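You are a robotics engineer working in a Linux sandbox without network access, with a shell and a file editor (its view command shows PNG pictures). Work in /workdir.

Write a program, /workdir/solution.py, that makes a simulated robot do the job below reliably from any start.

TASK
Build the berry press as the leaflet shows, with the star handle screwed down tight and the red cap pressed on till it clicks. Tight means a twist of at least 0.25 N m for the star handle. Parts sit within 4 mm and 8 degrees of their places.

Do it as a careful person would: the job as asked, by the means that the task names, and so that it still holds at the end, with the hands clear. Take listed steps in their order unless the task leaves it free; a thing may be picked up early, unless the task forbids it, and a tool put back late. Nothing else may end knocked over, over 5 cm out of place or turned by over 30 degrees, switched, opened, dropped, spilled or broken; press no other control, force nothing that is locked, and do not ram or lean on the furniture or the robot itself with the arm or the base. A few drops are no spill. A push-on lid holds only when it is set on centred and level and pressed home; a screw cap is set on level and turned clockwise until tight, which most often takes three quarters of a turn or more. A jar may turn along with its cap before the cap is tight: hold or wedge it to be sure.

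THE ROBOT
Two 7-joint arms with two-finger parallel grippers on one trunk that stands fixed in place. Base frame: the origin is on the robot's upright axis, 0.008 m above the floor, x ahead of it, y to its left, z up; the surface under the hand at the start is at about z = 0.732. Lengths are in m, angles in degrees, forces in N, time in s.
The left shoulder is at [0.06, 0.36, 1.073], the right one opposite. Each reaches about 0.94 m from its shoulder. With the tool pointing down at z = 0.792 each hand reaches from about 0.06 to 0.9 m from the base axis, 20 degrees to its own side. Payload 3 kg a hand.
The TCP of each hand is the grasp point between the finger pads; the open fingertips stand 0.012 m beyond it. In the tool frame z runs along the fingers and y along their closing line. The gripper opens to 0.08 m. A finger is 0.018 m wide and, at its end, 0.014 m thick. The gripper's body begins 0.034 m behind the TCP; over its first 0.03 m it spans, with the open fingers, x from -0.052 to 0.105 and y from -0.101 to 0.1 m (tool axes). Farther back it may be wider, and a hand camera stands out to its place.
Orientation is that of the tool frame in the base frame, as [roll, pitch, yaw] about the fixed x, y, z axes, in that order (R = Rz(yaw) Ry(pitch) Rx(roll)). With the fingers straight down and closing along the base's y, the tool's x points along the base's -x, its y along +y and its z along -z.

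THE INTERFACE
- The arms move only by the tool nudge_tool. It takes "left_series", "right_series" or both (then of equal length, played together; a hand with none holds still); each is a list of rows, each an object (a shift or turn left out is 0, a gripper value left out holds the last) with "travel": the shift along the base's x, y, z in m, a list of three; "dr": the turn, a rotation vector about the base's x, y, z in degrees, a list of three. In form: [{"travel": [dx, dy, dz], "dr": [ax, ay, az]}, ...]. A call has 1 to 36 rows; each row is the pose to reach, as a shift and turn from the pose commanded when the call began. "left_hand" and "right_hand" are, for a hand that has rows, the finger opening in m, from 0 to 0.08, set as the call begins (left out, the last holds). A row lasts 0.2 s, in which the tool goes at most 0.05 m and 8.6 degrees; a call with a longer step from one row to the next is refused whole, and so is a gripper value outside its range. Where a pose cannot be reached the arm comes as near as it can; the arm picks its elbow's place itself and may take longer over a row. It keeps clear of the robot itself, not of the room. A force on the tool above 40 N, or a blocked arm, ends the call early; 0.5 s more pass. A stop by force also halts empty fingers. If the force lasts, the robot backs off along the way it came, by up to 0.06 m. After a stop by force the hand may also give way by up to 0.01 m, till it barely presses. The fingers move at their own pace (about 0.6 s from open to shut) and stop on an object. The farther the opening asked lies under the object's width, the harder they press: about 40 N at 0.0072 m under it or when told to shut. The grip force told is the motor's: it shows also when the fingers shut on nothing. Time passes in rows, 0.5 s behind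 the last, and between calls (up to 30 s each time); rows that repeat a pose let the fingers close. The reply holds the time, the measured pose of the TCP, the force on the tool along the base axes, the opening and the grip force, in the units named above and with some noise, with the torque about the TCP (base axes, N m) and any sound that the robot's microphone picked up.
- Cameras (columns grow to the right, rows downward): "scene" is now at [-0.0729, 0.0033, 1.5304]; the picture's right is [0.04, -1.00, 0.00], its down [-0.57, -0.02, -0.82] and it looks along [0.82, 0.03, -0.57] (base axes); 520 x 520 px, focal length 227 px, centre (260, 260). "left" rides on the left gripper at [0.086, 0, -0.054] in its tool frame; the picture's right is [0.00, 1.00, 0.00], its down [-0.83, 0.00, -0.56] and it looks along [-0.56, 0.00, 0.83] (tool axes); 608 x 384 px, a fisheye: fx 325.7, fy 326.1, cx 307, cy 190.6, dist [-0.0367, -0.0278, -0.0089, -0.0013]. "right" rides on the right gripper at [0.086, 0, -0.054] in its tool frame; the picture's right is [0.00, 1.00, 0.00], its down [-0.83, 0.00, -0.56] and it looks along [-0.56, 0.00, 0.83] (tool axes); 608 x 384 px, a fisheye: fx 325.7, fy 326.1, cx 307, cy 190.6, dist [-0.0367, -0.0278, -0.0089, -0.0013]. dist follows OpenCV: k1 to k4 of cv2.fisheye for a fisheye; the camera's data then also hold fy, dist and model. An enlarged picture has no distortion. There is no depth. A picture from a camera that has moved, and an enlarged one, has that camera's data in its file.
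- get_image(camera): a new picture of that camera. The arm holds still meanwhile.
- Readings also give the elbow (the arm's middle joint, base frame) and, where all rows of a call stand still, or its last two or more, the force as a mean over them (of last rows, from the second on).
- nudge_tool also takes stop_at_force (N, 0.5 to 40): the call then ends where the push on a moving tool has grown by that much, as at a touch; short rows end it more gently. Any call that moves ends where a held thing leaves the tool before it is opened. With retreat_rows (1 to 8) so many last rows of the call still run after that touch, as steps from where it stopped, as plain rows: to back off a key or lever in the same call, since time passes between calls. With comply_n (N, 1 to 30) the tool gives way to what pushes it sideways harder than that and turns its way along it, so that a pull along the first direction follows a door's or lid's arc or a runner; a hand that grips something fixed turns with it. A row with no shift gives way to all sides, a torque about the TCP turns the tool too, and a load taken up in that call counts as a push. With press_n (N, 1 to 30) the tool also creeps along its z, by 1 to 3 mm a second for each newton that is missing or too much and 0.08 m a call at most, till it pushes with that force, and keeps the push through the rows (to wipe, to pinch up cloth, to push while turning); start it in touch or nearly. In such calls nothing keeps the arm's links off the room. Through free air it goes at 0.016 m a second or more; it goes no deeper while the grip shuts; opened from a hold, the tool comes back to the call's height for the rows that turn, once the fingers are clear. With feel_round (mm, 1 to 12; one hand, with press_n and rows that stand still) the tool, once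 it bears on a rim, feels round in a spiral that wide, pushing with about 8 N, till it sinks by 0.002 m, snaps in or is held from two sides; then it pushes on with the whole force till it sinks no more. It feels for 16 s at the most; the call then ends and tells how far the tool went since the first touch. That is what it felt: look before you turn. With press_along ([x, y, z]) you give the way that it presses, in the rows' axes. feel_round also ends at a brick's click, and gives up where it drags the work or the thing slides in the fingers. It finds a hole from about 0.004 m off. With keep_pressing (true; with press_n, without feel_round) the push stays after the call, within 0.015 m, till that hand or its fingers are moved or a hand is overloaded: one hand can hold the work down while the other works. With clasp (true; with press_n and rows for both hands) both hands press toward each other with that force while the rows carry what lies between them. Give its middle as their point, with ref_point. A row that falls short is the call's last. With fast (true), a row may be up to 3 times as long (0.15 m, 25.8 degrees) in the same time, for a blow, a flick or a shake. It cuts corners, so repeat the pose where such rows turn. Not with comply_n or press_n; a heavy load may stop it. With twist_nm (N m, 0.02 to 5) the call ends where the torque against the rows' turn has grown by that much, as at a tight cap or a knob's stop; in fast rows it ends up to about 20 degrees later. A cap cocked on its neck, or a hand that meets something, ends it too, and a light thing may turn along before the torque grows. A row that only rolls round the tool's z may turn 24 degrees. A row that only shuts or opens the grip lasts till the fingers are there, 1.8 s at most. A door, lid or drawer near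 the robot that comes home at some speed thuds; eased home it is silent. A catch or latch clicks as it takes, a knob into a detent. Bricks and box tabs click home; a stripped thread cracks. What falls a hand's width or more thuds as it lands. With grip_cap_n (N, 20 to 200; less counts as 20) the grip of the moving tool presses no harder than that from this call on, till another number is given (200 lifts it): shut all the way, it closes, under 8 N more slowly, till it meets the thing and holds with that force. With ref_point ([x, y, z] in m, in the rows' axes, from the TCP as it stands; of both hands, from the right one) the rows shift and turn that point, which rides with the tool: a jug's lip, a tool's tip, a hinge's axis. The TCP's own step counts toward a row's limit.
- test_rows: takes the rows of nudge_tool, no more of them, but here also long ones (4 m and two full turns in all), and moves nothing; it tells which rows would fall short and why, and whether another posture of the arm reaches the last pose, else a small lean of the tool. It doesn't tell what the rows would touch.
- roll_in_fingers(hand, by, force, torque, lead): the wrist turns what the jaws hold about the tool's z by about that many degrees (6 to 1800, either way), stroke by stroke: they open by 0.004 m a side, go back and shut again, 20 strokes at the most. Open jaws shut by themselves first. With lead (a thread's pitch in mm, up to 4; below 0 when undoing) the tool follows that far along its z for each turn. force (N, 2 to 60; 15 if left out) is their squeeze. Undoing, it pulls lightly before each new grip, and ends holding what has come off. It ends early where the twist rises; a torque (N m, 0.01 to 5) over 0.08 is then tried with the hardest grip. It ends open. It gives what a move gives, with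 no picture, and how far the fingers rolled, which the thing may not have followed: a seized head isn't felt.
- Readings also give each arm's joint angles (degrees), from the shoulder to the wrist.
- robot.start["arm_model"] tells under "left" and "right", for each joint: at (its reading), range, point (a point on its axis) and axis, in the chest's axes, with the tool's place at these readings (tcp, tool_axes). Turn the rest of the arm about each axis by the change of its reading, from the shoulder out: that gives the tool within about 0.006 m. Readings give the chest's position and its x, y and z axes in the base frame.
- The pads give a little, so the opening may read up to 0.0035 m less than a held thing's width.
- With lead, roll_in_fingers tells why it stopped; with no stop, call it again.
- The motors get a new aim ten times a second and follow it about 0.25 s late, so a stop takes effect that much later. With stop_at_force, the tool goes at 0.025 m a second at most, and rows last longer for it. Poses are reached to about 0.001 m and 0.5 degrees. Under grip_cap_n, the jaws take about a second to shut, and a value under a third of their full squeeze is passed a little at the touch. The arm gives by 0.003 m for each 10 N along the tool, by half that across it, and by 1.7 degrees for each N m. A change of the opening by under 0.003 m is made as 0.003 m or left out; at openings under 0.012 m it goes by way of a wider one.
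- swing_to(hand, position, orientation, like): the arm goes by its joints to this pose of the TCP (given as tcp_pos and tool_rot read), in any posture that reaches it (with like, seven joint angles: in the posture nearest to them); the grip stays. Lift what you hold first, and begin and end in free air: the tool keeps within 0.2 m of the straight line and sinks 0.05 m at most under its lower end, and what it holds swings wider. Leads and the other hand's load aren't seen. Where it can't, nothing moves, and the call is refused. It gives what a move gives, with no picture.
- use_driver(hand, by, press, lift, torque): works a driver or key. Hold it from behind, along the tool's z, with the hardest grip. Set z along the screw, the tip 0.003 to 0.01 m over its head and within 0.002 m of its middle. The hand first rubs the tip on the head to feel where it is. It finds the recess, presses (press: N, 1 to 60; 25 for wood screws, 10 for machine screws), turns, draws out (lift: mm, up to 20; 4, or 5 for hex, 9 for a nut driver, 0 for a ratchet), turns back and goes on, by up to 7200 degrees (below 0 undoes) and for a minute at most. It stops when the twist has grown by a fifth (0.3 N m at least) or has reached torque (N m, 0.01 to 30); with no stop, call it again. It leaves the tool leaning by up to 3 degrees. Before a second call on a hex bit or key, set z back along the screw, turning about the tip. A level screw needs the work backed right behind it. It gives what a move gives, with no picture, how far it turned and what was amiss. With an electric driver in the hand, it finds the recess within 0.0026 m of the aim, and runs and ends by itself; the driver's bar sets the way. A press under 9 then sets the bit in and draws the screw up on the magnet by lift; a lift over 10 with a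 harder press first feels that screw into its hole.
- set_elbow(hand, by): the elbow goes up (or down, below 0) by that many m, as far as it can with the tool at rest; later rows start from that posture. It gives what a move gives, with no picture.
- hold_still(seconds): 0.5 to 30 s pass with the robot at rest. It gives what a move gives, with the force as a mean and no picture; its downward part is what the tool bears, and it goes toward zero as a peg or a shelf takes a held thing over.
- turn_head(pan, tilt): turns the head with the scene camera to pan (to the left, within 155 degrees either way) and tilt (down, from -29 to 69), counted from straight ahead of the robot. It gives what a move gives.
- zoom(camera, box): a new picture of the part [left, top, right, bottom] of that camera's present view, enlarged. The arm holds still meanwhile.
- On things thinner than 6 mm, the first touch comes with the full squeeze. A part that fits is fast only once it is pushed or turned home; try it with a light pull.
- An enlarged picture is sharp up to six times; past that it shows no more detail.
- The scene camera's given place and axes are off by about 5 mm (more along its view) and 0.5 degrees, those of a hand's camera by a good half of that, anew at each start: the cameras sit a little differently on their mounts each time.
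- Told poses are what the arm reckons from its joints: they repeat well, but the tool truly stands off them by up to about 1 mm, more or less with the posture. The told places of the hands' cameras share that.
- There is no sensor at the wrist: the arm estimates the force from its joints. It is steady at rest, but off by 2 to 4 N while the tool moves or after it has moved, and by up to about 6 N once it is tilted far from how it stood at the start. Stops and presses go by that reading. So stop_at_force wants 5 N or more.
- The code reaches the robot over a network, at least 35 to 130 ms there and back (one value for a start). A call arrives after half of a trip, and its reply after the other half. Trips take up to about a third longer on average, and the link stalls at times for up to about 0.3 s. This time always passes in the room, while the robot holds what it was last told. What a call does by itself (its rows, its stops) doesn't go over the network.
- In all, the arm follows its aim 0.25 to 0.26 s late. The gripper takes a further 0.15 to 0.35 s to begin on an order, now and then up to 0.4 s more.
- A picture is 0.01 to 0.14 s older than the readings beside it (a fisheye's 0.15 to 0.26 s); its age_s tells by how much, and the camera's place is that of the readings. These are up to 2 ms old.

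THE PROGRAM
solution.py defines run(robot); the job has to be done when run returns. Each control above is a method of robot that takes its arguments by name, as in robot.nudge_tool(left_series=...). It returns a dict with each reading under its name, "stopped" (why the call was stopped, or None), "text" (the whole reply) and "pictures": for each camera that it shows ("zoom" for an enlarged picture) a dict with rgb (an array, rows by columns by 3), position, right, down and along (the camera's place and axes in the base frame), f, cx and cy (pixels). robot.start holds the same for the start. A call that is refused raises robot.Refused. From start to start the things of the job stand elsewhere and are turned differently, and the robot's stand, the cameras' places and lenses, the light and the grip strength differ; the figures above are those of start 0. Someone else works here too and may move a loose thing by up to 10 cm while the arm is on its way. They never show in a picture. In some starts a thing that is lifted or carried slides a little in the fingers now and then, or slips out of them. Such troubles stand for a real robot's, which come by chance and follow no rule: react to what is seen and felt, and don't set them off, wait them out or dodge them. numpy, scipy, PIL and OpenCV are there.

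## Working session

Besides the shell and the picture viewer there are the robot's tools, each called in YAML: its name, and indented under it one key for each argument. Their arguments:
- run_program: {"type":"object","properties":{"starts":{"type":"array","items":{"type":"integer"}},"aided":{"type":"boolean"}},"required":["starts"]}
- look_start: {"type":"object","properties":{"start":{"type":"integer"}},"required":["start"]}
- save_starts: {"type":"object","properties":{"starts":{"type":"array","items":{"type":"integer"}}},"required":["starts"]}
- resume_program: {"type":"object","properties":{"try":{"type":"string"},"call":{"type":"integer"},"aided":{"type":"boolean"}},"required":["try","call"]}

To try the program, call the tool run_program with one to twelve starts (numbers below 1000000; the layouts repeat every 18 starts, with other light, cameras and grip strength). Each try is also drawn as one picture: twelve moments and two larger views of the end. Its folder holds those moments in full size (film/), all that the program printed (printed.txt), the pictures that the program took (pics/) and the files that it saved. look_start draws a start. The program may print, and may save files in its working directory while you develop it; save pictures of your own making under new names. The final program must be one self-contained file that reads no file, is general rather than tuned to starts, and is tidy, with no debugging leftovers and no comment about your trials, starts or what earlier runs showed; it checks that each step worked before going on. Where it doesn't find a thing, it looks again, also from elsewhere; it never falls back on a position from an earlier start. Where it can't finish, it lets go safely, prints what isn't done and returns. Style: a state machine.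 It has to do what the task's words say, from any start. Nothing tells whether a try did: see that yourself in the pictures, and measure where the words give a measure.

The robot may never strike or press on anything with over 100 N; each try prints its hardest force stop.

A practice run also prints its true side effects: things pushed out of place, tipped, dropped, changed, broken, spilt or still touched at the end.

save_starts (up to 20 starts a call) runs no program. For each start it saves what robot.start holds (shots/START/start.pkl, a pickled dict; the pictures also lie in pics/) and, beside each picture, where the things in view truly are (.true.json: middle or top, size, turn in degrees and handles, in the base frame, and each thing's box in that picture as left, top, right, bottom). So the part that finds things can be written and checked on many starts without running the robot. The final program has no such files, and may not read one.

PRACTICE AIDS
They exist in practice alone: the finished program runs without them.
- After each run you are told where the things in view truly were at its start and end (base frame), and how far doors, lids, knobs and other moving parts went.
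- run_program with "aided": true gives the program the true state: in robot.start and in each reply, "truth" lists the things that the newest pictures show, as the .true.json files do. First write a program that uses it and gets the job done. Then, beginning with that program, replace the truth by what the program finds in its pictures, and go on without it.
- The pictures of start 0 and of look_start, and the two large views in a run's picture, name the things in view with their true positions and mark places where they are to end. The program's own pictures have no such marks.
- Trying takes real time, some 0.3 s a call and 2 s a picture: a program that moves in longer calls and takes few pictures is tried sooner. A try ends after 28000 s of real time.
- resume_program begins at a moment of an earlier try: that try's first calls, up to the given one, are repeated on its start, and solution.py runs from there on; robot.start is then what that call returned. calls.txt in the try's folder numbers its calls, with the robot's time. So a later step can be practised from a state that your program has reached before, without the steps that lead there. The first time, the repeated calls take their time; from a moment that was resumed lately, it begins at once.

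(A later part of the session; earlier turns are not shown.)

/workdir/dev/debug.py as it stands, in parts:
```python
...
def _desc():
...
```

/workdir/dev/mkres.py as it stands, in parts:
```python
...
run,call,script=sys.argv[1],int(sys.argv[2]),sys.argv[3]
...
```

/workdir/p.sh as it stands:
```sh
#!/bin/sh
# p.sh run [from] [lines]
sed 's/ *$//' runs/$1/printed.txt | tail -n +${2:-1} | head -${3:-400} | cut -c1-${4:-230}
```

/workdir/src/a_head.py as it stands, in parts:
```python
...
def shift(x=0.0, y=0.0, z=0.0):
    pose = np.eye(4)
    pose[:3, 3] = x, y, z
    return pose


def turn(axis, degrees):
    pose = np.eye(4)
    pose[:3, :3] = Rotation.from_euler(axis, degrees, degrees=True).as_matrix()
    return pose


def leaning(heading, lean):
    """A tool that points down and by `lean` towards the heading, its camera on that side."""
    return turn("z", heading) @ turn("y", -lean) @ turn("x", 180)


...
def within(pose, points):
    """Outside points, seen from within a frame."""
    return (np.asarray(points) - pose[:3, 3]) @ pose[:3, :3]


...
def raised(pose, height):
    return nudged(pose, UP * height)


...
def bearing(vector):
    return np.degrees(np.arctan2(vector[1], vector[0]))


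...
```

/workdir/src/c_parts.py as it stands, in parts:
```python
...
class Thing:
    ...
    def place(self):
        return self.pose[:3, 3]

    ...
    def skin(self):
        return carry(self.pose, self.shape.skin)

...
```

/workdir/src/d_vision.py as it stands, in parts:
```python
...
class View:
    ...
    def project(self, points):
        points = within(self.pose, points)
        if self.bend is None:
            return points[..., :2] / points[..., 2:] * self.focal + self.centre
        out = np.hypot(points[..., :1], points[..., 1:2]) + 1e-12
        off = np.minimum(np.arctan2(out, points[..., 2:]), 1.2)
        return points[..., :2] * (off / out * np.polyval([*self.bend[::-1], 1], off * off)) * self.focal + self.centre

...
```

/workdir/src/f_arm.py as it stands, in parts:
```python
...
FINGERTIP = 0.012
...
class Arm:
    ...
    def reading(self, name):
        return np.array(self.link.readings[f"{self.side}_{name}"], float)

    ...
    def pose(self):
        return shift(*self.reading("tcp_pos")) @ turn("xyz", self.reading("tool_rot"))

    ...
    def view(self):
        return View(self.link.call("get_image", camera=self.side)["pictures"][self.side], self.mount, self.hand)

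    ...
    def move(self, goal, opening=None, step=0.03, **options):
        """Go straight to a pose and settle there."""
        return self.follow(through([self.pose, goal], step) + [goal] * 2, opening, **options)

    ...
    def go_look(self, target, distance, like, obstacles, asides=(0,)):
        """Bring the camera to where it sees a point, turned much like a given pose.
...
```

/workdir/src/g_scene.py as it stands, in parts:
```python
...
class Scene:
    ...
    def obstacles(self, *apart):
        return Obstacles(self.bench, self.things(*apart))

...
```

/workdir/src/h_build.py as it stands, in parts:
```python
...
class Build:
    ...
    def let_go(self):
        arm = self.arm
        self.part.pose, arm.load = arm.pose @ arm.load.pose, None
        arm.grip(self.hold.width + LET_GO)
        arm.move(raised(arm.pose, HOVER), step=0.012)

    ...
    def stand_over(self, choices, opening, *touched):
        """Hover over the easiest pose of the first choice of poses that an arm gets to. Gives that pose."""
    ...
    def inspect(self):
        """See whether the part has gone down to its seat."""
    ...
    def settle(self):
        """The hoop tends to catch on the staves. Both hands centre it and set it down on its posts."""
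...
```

```bash
cd /workdir && ./p.sh 032_start118
```

```text
hoop d5@142 z104 t3 | -2 -0 0 0 0 0 -3 -3
451.7 # 278 INSPECT hoop r [ 48  42 -13  88 -48  54 -69] w 0.0112 cpu 1
      #284 fit pan v2 q0.80 moved [ 0.7 -0.6  0.1] [0.  0.  0.2] tilt 0/0 err [-0.4 -0.1  0.1]
      #284 fit hoop v2 q0.89 moved [-4.   3.6 19.3] [-2.6 -3.   0. ] tilt 4/3 err [ 0.2  0.3 -0.1]
      misfit [ 5.1 28.8  3.9] hoop d5@142 z104 t3 | -2 -0 0 0 0 0 -3 -3
456.6 # 284 SETTLE hoop r [ 45  57  -5  60 -42  58 -85] w 0.0801 cpu 2
    465.8 # 288 set_elbow [] [0.709, -0.024, 0.8604] [-0.9, 0.4, 0.6] 0.0399
[(76, 14), (-112, 11)]
  stage 0 hoop d5@127 z104 t3 | -2 -0 0 0 0 -1 -3 -3 [array([ 5.1, 11.9, -1.5]), array([-6.1, -9.2,  2.2])]
  stage 1 hoop d5@127 z103 t3 | -2 1 0 0 0 -1 -3 -3 [array([ 4.8, 11.8, -3.1]), array([ -4.4, -10.8,   1.8])]
  stage 2 hoop d1@107 z103 t1 | -1 -0 -2 0 0 0 -3 -2 [array([ 4.7,  9.8, -0.7]), array([ -3.7, -11.8,  -0.3])]
  stage 3 hoop d2@97 z86 t5 | -2 -0 0 0 0 -1 -1 -2 [array([ 2.5, 11.3,  0.7]), array([-4.5, -9.1,  2. ])]
  stage 4 hoop d5@142 z83 t7 | -3 -1 0 0 0 -0 -3 -5 [array([ 2.7,  1.7, -3. ]), array([ 0.6, -1.7,  3.1])]
      #311 fit pan v2 q0.74 moved [-0.  -0.2 -0. ] [ 0.   0.  -0.1] tilt 0/0 err [-0.5 -0.2  0.1]
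      #311 fit hoop v2 q0.88 moved [-4.   2.2 -1.6] [-6.4 -3.7  0. ] tilt 7/7 err [-0.1 -1.   0.7]
      misfit [4.5 8.6 7.4] hoop d5@142 z83 t7 | -3 -1 0 0 0 -0 -3 -5
[(75, 18), (-113, 23)]
  stage 0 hoop d5@135 z83 t7 | -3 -0 0 0 0 -1 -3 -4 [array([ 5.9,  9.9, -1.9]), array([-4.2, -9.4,  2.4])]
  stage 1 hoop d3@137 z85 t5 | -3 -0 0 0 0 -0 -3 -3 [array([ 6.9, 10.8, -3.1]), array([ -3.7, -12. ,   1.1])]
  stage 2 hoop d1@107 z86 t4 | -3 -0 0 0 0 -0 -3 -2 [array([ 4.1, 13.6, -0.6]), array([ -6.5, -10.7,   1.5])]
  stage 3 hoop d0@174 z84 t7 | -3 -0 0 0 0 -0 0 -0 [array([ 1.8, 12.7,  1.3]), array([-2.8, -3.9,  0.3])]
  stage 4 hoop d4@146 z83 t8 | -3 -0 0 0 0 -1 -3 -3 [array([ 2.5,  1.5, -1. ]), array([ 0. , -0.6, -0.5])]
      #337 fit pan v2 q0.83 moved [-0.  -0.2 -0.1] [0.  0.  0.2] tilt 0/0 err [-0.5 -0.4 -0. ]
      #337 fit hoop v2 q0.87 moved [-2.6  1.6 -2.1] [-7.5 -2.4  0. ] tilt 8/8 err [ 0.3 -0.8  0.1]
      misfit [3.  8.1 7.9] hoop d4@146 z83 t8 | -3 -0 0 0 0 -1 -3 -3
[(75, 19), (-111, 22)]
  stage 0 hoop d3@137 z83 t7 | -3 -0 0 0 0 -0 -2 -2 [array([ 6. , 11.3, -1.7]), array([ -4.4, -10.1,   2.9])]
  stage 1 hoop d2@140 z85 t6 | -3 -0 0 0 0 -0 1 -2 [array([ 7.7, 10.1, -5.8]), array([ -5.7, -14.6,   3.8])]
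  stage 2 hoop d1@107 z85 t5 | -3 -0 0 0 0 -0 0 -1 [array([ 7.2, 12.5, -4.7]), array([ -6.8, -14.3,   3.7])]
  stage 3 hoop d1@359 z84 t7 | -2 -0 0 0 0 -0 1 0 [array([ 1.6, 10.8,  1.7]), array([-0.7, -3.4,  1.8])]
  stage 4 hoop d3@75 z83 t9 | -2 -0 0 0 -1 -3 -3 -2 [array([ 2.8,  1.5, -0.9]), array([-0.3, -0.8,  1.4])]
      #363 fit pan v2 q0.80 moved [ 0.2  0.2 -0.1] [ 0.   0.  -0.1] tilt 0/0 err [-0.2 -0.3 -0.1]
      #363 fit hoop v2 q0.86 moved [ 0.9  2.6 -2.4] [-9.1  1.  -0. ] tilt 9/9 err [-0.  -0.7 -0.3]
      misfit [2.7 7.8 9.2] hoop d3@75 z83 t9 | -2 -0 0 0 -1 -3 -3 -2
settle: the hoop does not settle on its posts
575.8 # 363 RECOVER hoop r [  7  49  20  78  14  40 -66] w 0.0801 cpu 7
579.6 # 365 FIND hoop r [  7  45  20  77  13  44 -64] w 0.0801 cpu 7
584.6 # 378 SETTLE hoop r [-21 -28   0 147   0  62 -21] w 0.0801 cpu 8
[(72, 21), (-108, 19)]
  stage 0 hoop d3@75 z83 t9 | -2 -0 0 0 -1 -3 -3 -2 [array([ 4.7, 12. , -3.5]), array([ -6.1, -10.8,   4.3])]
  stage 1 hoop d2@70 z84 t7 | -1 -0 0 0 -1 -2 -1 -1 [array([ 7.6,  8.8, -4.5]), array([ -7. , -12.5,   4.6])]
  stage 2 hoop d1@359 z85 t6 | -1 -0 0 0 0 -1 0 0 [array([ 5.5, 13. , -1.2]), array([-5. , -9.9,  3.8])]
  stage 3 hoop d0@174 z84 t7 | 0 -0 0 0 0 0 0 0 [array([ 4.7, 10. ,  1.3]), array([-3. , -3.1, -0.2])]
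  stage 4 hoop d3@94 z83 t9 | 0 -0 0 0 -0 -2 -3 -2 [array([2.9, 1.3, 0.2]), array([ 0.5, -0.4,  1.2])]
      #404 fit pan v2 q0.82 moved [ 0.8 -0.3 -0. ] [0.  0.  0.1] tilt 0/0 err [-0.2 -0.2 -0.2]
      #404 fit hoop v2 q0.88 moved [ 0.2  2.1 -2.2] [-8.8  0.7  0. ] tilt 9/9 err [ 0.3 -1.1 -0.2]
      misfit [2.1 8.  8.8] hoop d3@94 z83 t9 | 0 -0 0 0 -0 -2 -3 -2
[(73, 21), (-108, 19)]
  stage 0 hoop d3@75 z83 t9 | 0 -0 0 0 -1 -3 -3 -2 [array([ 6.4, 11.3, -4.3]), array([ -6.2, -11.6,   1.5])]
  stage 1 hoop d1@55 z84 t7 | 0 -0 0 0 0 -1 -1 0 [array([ 6.7, 10.9, -4.1]), array([ -7.1, -13.6,   2.7])]
  stage 2 hoop d1@55 z84 t6 | 0 -0 0 0 0 -1 -0 0 [array([ 6.5, 13.2, -3.1]), array([ -5.7, -12. ,   1.8])]
  stage 3 hoop d0@174 z84 t7 | 0 -0 0 0 0 -0 1 -0 [array([ 3. , 10. ,  1.4]), array([ 0.9, -4.3, -1. ])]
  stage 4 hoop d2@97 z83 t9 | 0 -0 0 0 0 -2 -2 -2 [array([ 3.6, -0.1, -1.4]), array([-0.6, -0.7,  1.1])]
      #430 fit pan v2 q0.81 moved [ 0.   0.1 -0. ] [-0.  0.  0.] tilt 0/0 err [-0.2 -0.1 -0.3]
      #430 fit hoop v2 q0.86 moved [ 0.1  1.8 -2.3] [-9.   0.5  0. ] tilt 9/9 err [ 0.2 -0.3 -0.4]
      misfit [1.9 7.9 9.1] hoop d2@97 z83 t9 | 0 -0 0 0 0 -2 -2 -2
    672.9 # 434 set_elbow [] [0.7137, -0.0266, 0.844] [-0.9, -2.3, -0.1] 0.0399
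[(72, 21), (-109, 19)]
  stage 0 hoop d3@75 z83 t9 | 0 -0 0 0 -1 -3 -3 -2 [array([ 7.4,  9.2, -3.8]), array([ -4.2, -11.5,   1.4])]
  stage 1 hoop d1@107 z84 t7 | 0 -0 0 0 0 -1 -1 -1 [array([ 6.3,  8.1, -4.9]), array([ -6.2, -14.3,   4.1])]
  stage 2 hoop d1@107 z84 t7 | 0 -0 0 0 0 -1 -1 -0 [array([ 6.1, 10.5, -3. ]), array([ -5.4, -13.7,   3.6])]
  stage 3 hoop d1@107 z83 t8 | 0 -0 0 0 0 -1 -2 -1 [array([ 5.8, 10.8,  2.1]), array([-0.8, -3.9,  0.9])]
  stage 4 hoop d2@97 z83 t9 | -0 -0 0 0 0 -2 -2 -2 [array([2.2, 1. , 0.9]), array([-0.2, -1.9,  1.7])]
      #457 fit pan v2 q0.81 moved [-0.   0.1 -0. ] [-0.  0.  0.] tilt 0/0 err [-0.2 -0.  -0.3]
      #457 fit hoop v2 q0.88 moved [-0.4  1.7 -2. ] [-8.6  0.3  0. ] tilt 9/9 err [-0.3 -0.3 -0.1]
      misfit [1.7 8.2 8.6] hoop d2@97 z83 t9 | -0 -0 0 0 0 -2 -2 -2
settle: the hoop does not settle on its posts
705.5 # 457 RECOVER hoop r [  2  51  27  77   4  40 -61] w 0.0801 cpu 13
709.3 # 459 FIND hoop r [  2  47  27  77   5  44 -59] w 0.0801 cpu 13
714.2 # 472 SETTLE hoop r [-29 -29   7 147   4  61 -25] w 0.0801 cpu 14
[(72, 20), (-109, 20)]
  stage 0 hoop d3@75 z83 t9 | 0 -0 0 0 -1 -2 -2 -2 [array([ 3.8,  9.4, -2.4]), array([ -3.9, -10. ,   2.1])]
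  stage 1 hoop d1@107 z84 t7 | 0 -0 0 0 0 -1 -1 -1 [array([ 5.9,  8.8, -4.8]), array([ -5.5, -14.3,   1.4])]
  stage 2 hoop d0@174 z84 t6 | 0 0 0 0 0 -0 -1 0 [array([ 5. , 10.1, -2.4]), array([ -4.9, -13.1,   1.5])]
  stage 3 hoop d1@55 z83 t7 | 0 -0 0 0 0 -1 1 0 [array([ 2.5, 10.1,  0.9]), array([-1.1, -5.1,  0.8])]
  stage 4 hoop d2@70 z82 t9 | 0 -0 0 0 0 -2 -2 -1 [array([ 2. ,  1.8, -1.7]), array([-0.4, -1.7,  0. ])]
      #498 fit pan v2 q0.81 moved [ 0.6 -0.3 -0. ] [0.  0.  0.1] tilt 0/0 err [-0.1 -0.1 -0.4]
      #498 fit hoop v2 q0.77 moved [ 0.5  1.5 -2.4] [-9.1  0.2 -0. ] tilt 9/9 err [-0.2 -0.6  0.4]
      misfit [1.6 7.8 9.1] hoop d2@70 z82 t9 | 0 -0 0 0 0 -2 -2 -1
[(72, 21), (-109, 19)]
  stage 0 hoop d3@59 z82 t9 | 0 -0 0 0 -2 -3 -3 -1 [array([ 4.2, 12.1, -3.9]), array([ -3. , -11.5,   3.6])]
  stage 1 hoop d2@29 z84 t7 | 0 0 0 0 -1 -1 -1 0 [array([ 8.3, 11. , -5.7]), array([ -8. , -14.1,   0.9])]
  stage 2 hoop d1@55 z84 t7 | 0 0 0 0 0 -1 -0 0 [array([ 7.9, 13. , -3.3]), array([ -5. , -12.4,   0.5])]
  stage 3 hoop d1@55 z83 t8 | 0 0 0 0 0 -1 1 0 [array([3.7, 9.9, 1.3]), array([-1.8, -2.6, -0.1])]
  stage 4 hoop d2@97 z82 t9 | 0 -0 0 0 0 -2 -2 -1 [array([ 2.3,  1.2, -0.7]), array([ 0.1,  1.4, -0.1])]
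      #524 fit pan v2 q0.81 moved [-0.  -0.  -0.1] [0. 0. 0.] tilt 0/0 err [-0.1 -0.1 -0.4]
      #524 fit hoop v2 q0.84 moved [ 0.2  1.6 -2.2] [-8.6  0.6 -0. ] tilt 9/9 err [ 0.4 -0.4  0.6]
      misfit [1.7 8.  8.6] hoop d2@97 z82 t9 | 0 -0 0 0 0 -2 -2 -1
[(72, 20), (-109, 20)]
  stage 0 hoop d2@70 z83 t9 | 0 -0 0 0 -1 -2 -2 -1 [array([ 4.6, 11.1, -3.9]), array([ -4.2, -12.7,   4.3])]
  stage 1 hoop d1@55 z84 t7 | 0 0 0 0 0 -1 -1 0 [array([ 6.8, 11.3, -5.4]), array([ -7. , -15. ,   4.8])]
  stage 2 hoop d1@55 z84 t6 | 0 0 0 0 0 -1 -0 0 [array([ 6.4, 12. , -4.5]), array([ -5.7, -13.9,   4.1])]
  stage 3 hoop d1@107 z83 t8 | 0 0 0 0 0 -1 -1 0 [array([5.1, 9.3, 0.7]), array([-0.2, -5.4,  1.2])]
  stage 4 hoop d2@97 z82 t9 | 0 0 0 0 0 -2 -2 -1 [array([ 2.5, -0.3, -2. ]), array([ 0.7, -1.2,  0.4])]
      #550 fit pan v2 q0.81 moved [ 0.2 -0.   0. ] [-0.   0.   0.1] tilt 0/0 err [ 0.1 -0.1 -0.4]
      #550 fit hoop v2 q0.88 moved [-0.4  1.5 -2.1] [-8.6  0.2 -0. ] tilt 9/9 err [-0.  -0.6  0.7]
      misfit [1.5 8.1 8.6] hoop d2@97 z82 t9 | 0 0 0 0 0 -2 -2 -1
settle: the hoop does not settle on its posts
833.5 # 550 RECOVER hoop r [ -2  53  33  77  -4  40 -57] w 0.0801 cpu 19
837.3 # 552 FIND hoop r [ -3  49  34  76  -3  44 -56] w 0.0801 cpu 19
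842.3 # 565 SETTLE hoop r [-41 -30  18 147  10  62 -30] w 0.0801 cpu 20
    854.1 # 569 set_elbow [] [0.7126, -0.026, 0.8441] [-1.7, -0.2, 0.2] 0.0399
[(73, 20), (-109, 20)]
  stage 0 hoop d2@97 z83 t9 | 0 0 0 0 0 -2 -2 -2 [array([ 6.5,  9.5, -4.1]), array([ -2.7, -11.7,   2.4])]
  stage 1 hoop d1@107 z84 t7 | 0 0 0 0 0 -1 -1 -1 [array([ 7.1,  7.2, -5.3]), array([ -6.7, -14.5,   2.9])]
  stage 2 hoop d1@55 z84 t7 | 0 0 0 0 0 -1 -1 0 [array([ 6.4,  9.3, -3.9]), array([ -6.2, -13.1,   3. ])]
  stage 3 hoop d1@55 z83 t8 | 0 0 0 0 0 -1 -2 -0 [array([4.5, 8.2, 0.8]), array([-3.1, -3.4,  1. ])]
  stage 4 hoop d2@70 z82 t9 | 0 0 0 0 0 -2 -2 -1 [array([ 2. ,  1.2, -1.9]), array([-0.7, -0.5,  0.9])]
      #592 fit pan v2 q0.80 moved [ 0.6 -0.4  0.1] [-0.   0.   0.1] tilt 0/0 err [ 0.1 -0.  -0.4]
      #592 fit hoop v2 q0.87 moved [ 0.4  1.  -2.1] [-8.8  0.4 -0. ] tilt 9/9 err [-0.2 -1.   0.7]
      misfit [1.1 8.1 8.9] hoop d2@70 z82 t9 | 0 0 0 0 0 -2 -2 -1
[(72, 21), (-109, 20)]
  stage 0 hoop d2@70 z82 t9 | 0 0 0 0 -1 -2 -2 -1 [array([ 5.3, 11. , -4.1]), array([ -3.4, -10.6,   1.4])]
  stage 1 hoop d2@29 z84 t7 | 0 0 0 0 -1 -1 -1 0 [array([ 6.4,  9.3, -5.7]), array([ -8.7, -13.5,   3.1])]
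  stage 2 hoop d1@55 z84 t7 | 0 0 0 0 0 -0 -0 0 [array([ 7.7,  9.4, -5.1]), array([ -8.8, -14.4,   3.2])]
  stage 3 hoop d1@107 z83 t8 | 0 0 0 0 0 -1 -2 0 [array([4.3, 8.6, 1.4]), array([-2.5, -3.8,  1.8])]
  stage 4 hoop d2@97 z82 t9 | 0 0 0 0 0 -1 -2 -1 [array([ 1.9,  2.5, -0.9]), array([-0.8,  0.2,  2.3])]
      #618 fit pan v2 q0.82 moved [-0.1 -0.1  0. ] [-0.  0. -0.] tilt 0/0 err [-0.  -0.1 -0.4]
      #618 fit hoop v2 q0.89 moved [-0.5  1.1 -2.2] [-8.6  0.3  0. ] tilt 9/9 err [-0.2 -1.   0.6]
      misfit [1.2 8.  8.6] hoop d2@97 z82 t9 | 0 0 0 0 0 -1 -2 -1
[(72, 21), (-109, 20)]
  stage 0 hoop d2@70 z82 t9 | 0 0 0 0 0 -1 -2 -1 [array([ 7. , 12.7, -3.7]), array([ -4.6, -10.8,   3.5])]
  stage 1 hoop d1@55 z84 t7 | 0 0 0 0 0 -0 -1 0 [array([ 6.8, 10.1, -5.4]), array([ -6.2, -14.8,   2.9])]
  stage 2 hoop d1@359 z84 t7 | 0 0 0 0 0 -0 -0 0 [array([ 5.6, 10.6, -4.5]), array([ -5.7, -13.8,   3.5])]
  stage 3 hoop d1@55 z83 t8 | 0 0 0 0 0 -1 -2 0 [array([ 2.6, 10.5,  1.1]), array([-3.1, -5.5,  0.3])]
  stage 4 hoop d2@70 z82 t9 | 0 0 0 0 0 -1 -2 -1 [array([ 2.5,  1. , -1.2]), array([-1.6, -1. ,  1.4])]
    959.6 # 639 set_elbow [] [0.713, -0.0292, 0.8714] [0.3, -1.0, 0.9] 0.0399
      #645 fit pan v2 q0.82 moved [0.1 0.  0.1] [-0.  0.  0.] tilt 0/0 err [ 0.1 -0.  -0.3]
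      #645 fit hoop v2 q0.86 moved [ 0.1  0.9 -2.1] [-8.6  0.4 -0. ] tilt 9/9 err [-0.5 -1.1  0.8]
      misfit [0.9 8.1 8.6] hoop d2@70 z82 t9 | 0 0 0 0 0 -1 -2 -1
settle: the hoop does not settle on its posts
964.4 # 645 RECOVER hoop r [  8  49  20  77  13  40 -66] w 0.0801 cpu 25
968.1 # 647 FIND hoop r [  7  45  20  76  13  45 -64] w 0.0801 cpu 25
973.1 # 660 SETTLE hoop r [-21 -28   0 147   0  61 -21] w 0.0801 cpu 26
[(72, 21), (-109, 19)]
  stage 0 hoop d2@70 z82 t9 | 0 0 0 0 -1 -2 -3 -1 [array([ 6.9, 11.6, -6. ]), array([ -5.4, -10.9,   2.5])]
  stage 1 hoop d1@55 z84 t7 | 0 0 0 0 0 -0 -1 0 [array([ 7. , 10. , -5.8]), array([ -7.4, -13.7,   4.1])]
  stage 2 hoop d1@359 z84 t7 | 0 0 0 0 0 -0 -0 0 [array([ 6.7, 10.1, -5.3]), array([ -7.3, -12.8,   3.6])]
  stage 3 hoop d1@55 z83 t8 | 0 0 0 0 0 -1 -2 0 [array([ 3.6, 10.1,  2.5]), array([-0.5, -3.6,  2.4])]
  stage 4 hoop d2@97 z82 t9 | 0 0 0 0 0 -1 -2 -1 [array([ 1.8,  0.4, -2.1]), array([ 0.4, -0.9,  1. ])]
      #686 fit pan v2 q0.82 moved [ 0.8 -0.3 -0. ] [-0.   0.   0.1] tilt 0/0 err [ 0.2  0.1 -0.4]
      #686 fit hoop v2 q0.86 moved [-0.3  0.7 -2.1] [-8.5  0.2  0. ] tilt 9/9 err [ 0.1 -1.2  0.7]
      misfit [0.8 8.1 8.5] hoop d2@97 z82 t9 | 0 0 0 0 0 -1 -2 -1
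[(72, 21), (-109, 20)]
  stage 0 hoop d2@70 z82 t9 | 0 0 0 0 -0 -1 -2 -1 [array([ 5.4, 11.8, -6.8]), array([ -5.6, -12.7,   4.1])]
  stage 1 hoop d0@174 z84 t6 | 0 0 0 0 0 -0 -1 0 [array([ 6.3,  7.4, -4.6]), array([ -9. , -13.1,   1.8])]
  stage 2 hoop d0@174 z84 t6 | 0 0 0 0 0 -0 -1 0 [array([ 6.1,  7.6, -4.6]), array([ -8.8, -12.9,   1.8])]
  stage 3 hoop d1@55 z83 t8 | 0 0 0 0 0 -0 -1 0 [array([ 5.2, 10.9,  0.7]), array([-2.9, -2.2,  1.3])]
  stage 4 hoop d2@97 z82 t9 | 0 0 0 0 0 -1 -2 -1 [array([1.4, 0.2, 0.1]), array([-0.8,  1.6,  1.6])]
      #712 fit pan v2 q0.83 moved [-0.1 -0.1  0.1] [-0.   0.   0.1] tilt 0/0 err [ 0.1  0.  -0.3]
      #712 fit hoop v2 q0.89 moved [-0.2  0.8 -2.3] [-8.8  0.1  0. ] tilt 9/9 err [ 0.3 -1.2  0.6]
      misfit [0.8 7.9 8.8] hoop d2@97 z82 t9 | 0 0 0 0 0 -1 -2 -1
    1061.1 # 716 set_elbow [] [0.7133, -0.0272, 0.8437] [0.7, -1.1, -0.3] 0.0399
[(72, 21), (-109, 20)]
  stage 0 hoop d2@70 z82 t9 | 0 0 0 0 -0 -2 -2 -1 [array([ 5.5, 10.8, -5.6]), array([-4.4, -9.7,  2.4])]
  stage 1 hoop d1@359 z84 t7 | 0 0 0 0 0 -0 -0 -0 [array([ 5.1,  9.9, -3.8]), array([ -6.1, -11.8,   2.5])]
  stage 2 hoop d1@359 z84 t7 | 0 0 0 0 0 -0 -0 -0 [array([ 5.1, 12. , -4.1]), array([ -5.9, -11.7,   2.5])]
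  stage 3 hoop d1@107 z83 t8 | 0 0 0 0 -0 -0 -2 -0 [array([3.9, 9.6, 0.3]), array([-1.2, -3.7, -0.2])]
  stage 4 hoop d2@97 z82 t9 | 0 0 0 0 -0 -1 -2 -1 [array([ 0.3,  1.9, -0.9]), array([-0.7, -0.5,  1.5])]
      #739 fit pan v2 q0.81 moved [-0.2  0.2 -0. ] [0. 0. 0.] tilt 0/0 err [-0.   0.2 -0.3]
      #739 fit hoop v2 q0.86 moved [-0.7  0.6 -2.5] [-8.8  0.2  0. ] tilt 9/9 err [-0.4 -1.2  0.4]
      misfit [0.9 7.7 8.8] hoop d2@97 z82 t9 | 0 0 0 0 -0 -1 -2 -1
settle: the hoop does not settle on its posts
1093.6 # 739 RECOVER hoop r [  3  51  26  77   5  40 -61] w 0.0801 cpu 30
1097.3 # 741 FIND hoop r [  2  47  27  76   5  44 -60] w 0.0801 cpu 30
1102.3 # 754 SETTLE hoop r [-28 -29   6 147   4  61 -24] w 0.0801 cpu 32
[(72, 21), (-108, 19)]
  stage 0 hoop d2@97 z82 t9 | 0 0 0 0 -0 -1 -2 -1 [array([ 4.2,  9. , -2.1]), array([ -3.8, -11.1,   1.1])]
  stage 1 hoop d1@107 z84 t7 | 0 0 0 0 -0 -0 -1 -0 [array([ 5.7,  8.6, -6.8]), array([ -6.7, -14.5,   3.4])]
  stage 2 hoop d0@174 z84 t7 | 0 -0 -0 -0 -0 0 1 0 [array([ 5.4,  9.1, -6.3]), array([ -6.8, -14.2,   3.9])]
  stage 3 hoop d1@358 z83 t8 | 0 -0 -0 -0 -0 1 2 0 [array([3.2, 9.5, 0.6]), array([-1.3, -4.5,  0. ])]
  stage 4 hoop d2@70 z82 t9 | 0 0 0 0 -0 -1 -2 -1 [array([ 2.9,  2.4, -2.4]), array([-0.5, -0.8, -0.6])]
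      #780 fit pan v2 q0.82 moved [ 0.7 -0.5 -0. ] [0. 0. 0.] tilt 0/0 err [ 0.2 -0.  -0.4]
      #780 fit hoop v2 q0.87 moved [ 0.1  0.7 -2.2] [-8.6  0.4  0. ] tilt 9/9 err [-0.4 -1.4  0.6]
      misfit [0.7 8.  8.6] hoop d2@70 z82 t9 | 0 0 0 0 -0 -1 -2 -1
[(72, 20), (-108, 20)]
  stage 0 hoop d2@29 z83 t9 | 0 0 0 0 -1 -1 -2 -0 [array([ 6.1, 11.4, -3.4]), array([-5.1, -9.6,  5.3])]
  stage 1 hoop d2@326 z84 t7 | 0 -0 -0 -0 -0 0 0 0 [array([ 6.3, 10.6, -8. ]), array([ -6.4, -14. ,   3.5])]
  stage 2 hoop d1@300 z84 t6 | 0 -0 -0 -0 -0 0 0 0 [array([ 5.3, 10. , -6.6]), array([ -4. , -12.9,   2.8])]
  stage 3 hoop d1@300 z83 t8 | 0 -0 -0 -0 -0 0 1 0 [array([5.3, 8.9, 1.4]), array([-2.4, -5.2,  1.2])]
  stage 4 hoop d1@107 z82 t9 | 0 -0 -0 -0 -0 -1 -2 1 [array([ 2.2,  1.1, -1.6]), array([-1.8, -2.6,  0.1])]
      #806 fit pan v2 q0.81 moved [ 0.1  0.2 -0.1] [-0.   0.   0.1] tilt 0/0 err [ 0.3 -0.8 -0.5]
      #806 fit hoop v2 q0.89 moved [-0.4  0.7 -2.6] [-8.7  0.4  0. ] tilt 9/9 err [ 0.2 -1.1  0.2]
      misfit [0.8 7.6 8.7] hoop d1@107 z82 t9 | 0 -0 -0 -0 -0 -1 -2 1
[(73, 20), (-109, 19)]
  stage 0 hoop d1@55 z82 t9 | 0 -0 -0 -0 -0 -1 -3 1 [array([ 5.6, 10.8, -3.1]), array([ -3.7, -11.4,   4.2])]
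  stage 1 hoop d1@300 z84 t7 | 0 -0 -0 -0 -0 0 0 0 [array([ 5.4, 10.2, -5.1]), array([ -5.2, -13.6,   3.4])]
  stage 2 hoop d1@358 z84 t7 | 0 -0 -0 -0 -0 0 1 0 [array([ 5.3,  8.1, -5.7]), array([ -6.4, -14.5,   3.3])]
  stage 3 hoop d0@174 z83 t8 | 0 -0 -0 -0 -0 0 2 0 [array([2.3, 8.3, 0.5]), array([-1.6, -3.4,  0.8])]
  stage 4 hoop d1@107 z82 t9 | 0 -0 -0 -0 -0 -1 -2 1 [array([ 0.4,  0.2, -1.4]), array([-0.3, -1.3,  1.2])]
      #832 fit pan v2 q0.81 moved [0.2 0.3 0. ] [-0.  0.  0.] tilt 0/0 err [ 0.4 -0.5 -0.4]
      #832 fit hoop v2 q0.88 moved [-0.2  0.7 -2.3] [-8.5  0.5 -0. ] tilt 9/9 err [ 0.6 -0.9  0.5]
      misfit [0.7 7.9 8.5] hoop d1@107 z82 t9 | 0 -0 -0 -0 -0 -1 -2 1
settle: the hoop does not settle on its posts
1221.7 # 832 GIVE_UP hoop r [ -2  53  34  77  -4  40 -56] w 0.0801 cpu 36
Not done: hoop, pressing plate, spacer, washer, star handle, red cap
```

```bash
cd /workdir && cat > dev/x1.py <<'E'
def go(B):
    S=B.scene;hoop=B.part
    B.let_go();B.inspect()
    ck=B.check_hoop;B.check_hoop=lambda s:ck(s) or True
    B.settle()
    a=B.arm;hi=hoop.skin[hoop.skin[:,2].argmax()];h=bearing(hi-hoop.place);print('high',h)
    def z(tag,t):
        v=a.view();u=v.project(t[None])[0]
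        r=B.link.call('zoom',camera=a.side,box=[int(max(0,u[0]-150)),int(max(0,u[1]-95)),int(min(608,u[0]+150)),int(min(384,u[1]+95))])
        cv2.imwrite(tag+'.png',r['pictures']['zoom']['rgb'][::-1,::-1,::-1])
    a.go_look(hi,.13,leaning(h+90,34),S.obstacles());z('z1',hi)
    a.go_look(hi,.13,leaning(h,-30),S.obstacles());z('z2',hi)
    a.go_look(hi,.13,leaning(h-80,-30),S.obstacles());z('z3',hi)
    tool=shift(*hoop.place[:2],hi[2])@turn('z',h)@shift(.0615,0,FINGERTIP+.003)@leaning(0,0)
    tool=B.stand_over([[tool]],0,hoop);a.move(tool,step=.01)
    for i in range(12):
        a.move(raised(a.pose,-.002));a.view();print(round(within(S.pan.pose,a.pose[:3,3])[2]*1000-12,1),a.reading('contact_force'),_desc())
        if a.reading('contact_force')[2]>25: break
    a.move(raised(a.pose,.04));a.view();print(_desc())
E
python dev/mkres.py 028_start118 275 dev/x1.py
```

```text
(no output)
```

resume_program:
  try: "runs/028_start118"
  call: 275
  aided: true

```text
start 118: the program ran to its end; ended at 526 s after 50 calls; force stops 0; side effects: none; picture: runs/033_start118/film.png
truly, at the start (base frame, m): berry press pan middle [0.733, 0.03, 0.828], turned 3.0 degrees; oak stave middle [0.821, 0.165, 0.788], turned -92.0 degrees; oak stave middle [0.823, 0.217, 0.788], turned -92.0 degrees; oak stave middle [0.825, 0.269, 0.788], turned -92.0 degrees; oak stave middle [0.827, 0.321, 0.788], turned -92.0 degrees; oak stave middle [0.721, 0.168, 0.788], turned -92.0 degrees; oak stave middle [0.723, 0.22, 0.788], turned -92.0 degrees; oak stave middle [0.725, 0.272, 0.788], turned -92.0 degrees; oak stave middle [0.727, 0.324, 0.788], turned -92.0 degrees; basket hoop middle [0.815, -0.16, 0.752], turned -92.0 degrees; pressing plate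 middle [0.799, -0.337, 0.764], turned 52.0 degrees; spacer block middle [0.66, -0.163, 0.765], turned -15.0 degrees; thrust washer middle [0.641, -0.302, 0.748], turned -4.0 degrees; star handle middle [0.629, -0.377, 0.746], turned -157.0 degrees; spindle cap middle [0.623, 0.253, 0.743], turned 87.0 degrees; press parts board middle [0.766, 0.022, 0.745], turned -92.0 degrees
truly, at the end (base frame, m): berry press pan middle [0.733, 0.03, 0.828], turned 3.0 degrees; oak stave middle [0.734, -0.002, 0.8], turned -87.0 degrees; oak stave middle [0.765, 0.013, 0.8], turned -42.0 degrees; oak stave middle [0.686, 0.039, 0.8], turned -177.0 degrees; oak stave middle [0.775, 0.045, 0.8], turned -177.0 degrees; oak stave middle [0.698, 0.073, 0.8], turned 138.0 degrees; oak stave middle [0.729, 0.088, 0.8], turned -87.0 degrees; oak stave middle [0.701, 0.007, 0.8], turned -132.0 degrees; oak stave middle [0.762, 0.076, 0.8], turned -132.0 degrees; basket hoop middle [0.728, 0.043, 0.838], turned -90.0 degrees; pressing plate middle [0.799, -0.337, 0.764], turned 52.0 degrees; spacer block middle [0.66, -0.163, 0.765], turned -15.0 degrees; thrust washer middle [0.641, -0.302, 0.748], turned -4.0 degrees; star handle middle [0.629, -0.377, 0.746], turned -157.0 degrees; spindle cap middle [0.623, 0.253, 0.743], turned 87.0 degrees
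```

```bash
cd /workdir && ./p.sh 033_start118 1 40; python -c "
import cv2,numpy as np,glob
I=[cv2.resize(cv2.imread(f),(760,480)) for f in sorted(glob.glob('runs/033_start118/z*.png'))];I+=[I[0]*0]*(4-len(I))
cv2.imwrite('a.png',np.vstack([np.hstack(I[:2]),np.hstack(I[2:])]))"
```

```text
451.7 # 277 INSPECT hoop r [ 48  42 -13  88 -48  54 -69] w 0.0112 cpu 0
      #283 fit pan v2 q0.82 moved [ 0.7 -0.6  0.1] [ 0.  0. -0.] tilt 0/0 err [-0.5  0.   0. ]
      #283 fit hoop v2 q0.90 moved [-3.9  4.1 18. ] [-2.1 -3.2  0. ] tilt 4/3 err [ 0.3  0.8 -1.4]
      misfit [ 5.2 27.6  3.8] hoop d5@142 z104 t3 | -2 -0 0 0 0 0 -3 -3
456.5 # 283 SETTLE hoop r [ 45  57  -5  59 -42  58 -86] w 0.0801 cpu 1
    465.6 # 287 set_elbow [] [0.7092, -0.0234, 0.8583] [-1.2, -0.1, 1.6] 0.0399
      #301 fit pan v2 q0.70 moved [ 0.2 -0.3 -0. ] [0.  0.  0.2] tilt 0/0 err [-0.2 -0.2  0. ]
      #301 fit hoop v2 q0.85 moved [-4.2  0.1 10.1] [ 0.6 -1.7  0. ] tilt 2/2 err [-0.1 -1.2  0.3]
      misfit [ 4.2 20.3  1.8] hoop d4@164 z95 t2 | -5 -1 0 0 0 0 -3 -3
high 19.295598930103044
    523.6 # 318 test_rows ['left hand would fall short: row 22, 23, 24 (row 22: the arm is stretched; short by 0.028 m and 8.0 degrees; another posture of the arm reaches the las'] None None None
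    523.6 # 319 test_rows ['left hand would fall short: row 24 (row 24: the arm is stretched; short by 0.022 m and 3.0 degrees; another posture of the arm reaches the last pose)'] None None None
    523.6 # 320 test_rows ['left hand would fall short: row 20, 21, 22, 23, 24, 25 (row 20: the arm is stretched; short by 0.012 m and 3.0 degrees; another posture of the arm rea'] None None None
    523.6 # 321 test_rows ['left hand would fall short: row 24, 25, 26 (row 24: the arm is stretched; short by 0.016 m and 2.0 degrees; another posture of the arm reaches the las'] None None None
    523.6 # 322 test_rows ['left hand would fall short: row 21, 22, 23, 24, 25, 26, 27 (row 21: the arm is stretched; short by 0.016 m and 4.0 degrees; another posture of the arm'] None None None
    523.6 # 323 test_rows ['left hand would fall short: row 25, 26, 27 (row 25: the arm is stretched; short by 0.038 m and 5.0 degrees; another posture of the arm reaches the las'] None None None
Traceback (most recent call last):
  File "solution.py", line 743, in call
    reply = getattr(self.robot, control)(**arguments)
Refused: it found no way there; nothing moved

The above exception was the direct cause of the following exception:

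Traceback (most recent call last):
  File "solution.py", line 1690, in run
    try: go(B)
         ~~^^^
  File "solution.py", line 1713, in go
    tool=B.stand_over([[tool]],0,hoop);a.move(tool,step=.01)
  File "solution.py", line 1270, in stand_over
    arm.travel(raised(stances[arm].tool, HOVER), stances[arm].joints, self.scene.obstacles(), opening)
    ~~~~~~~~~~^^^^^^^^^^^^^^^^^^^^^^^^^^^^^^^^^^^^^^^^^^^^^^^^^^^^^^^^^^^^^^^^^^^^^^^^^^^^^^^^^^^^^^^^
  File "solution.py", line 898, in travel
    stopped = self.swing(goal, joints, obstacles) or self.move(goal, opening)["stopped"]
              ~~~~~~~~~~^^^^^^^^^^^^^^^^^^^^^^^^^
```

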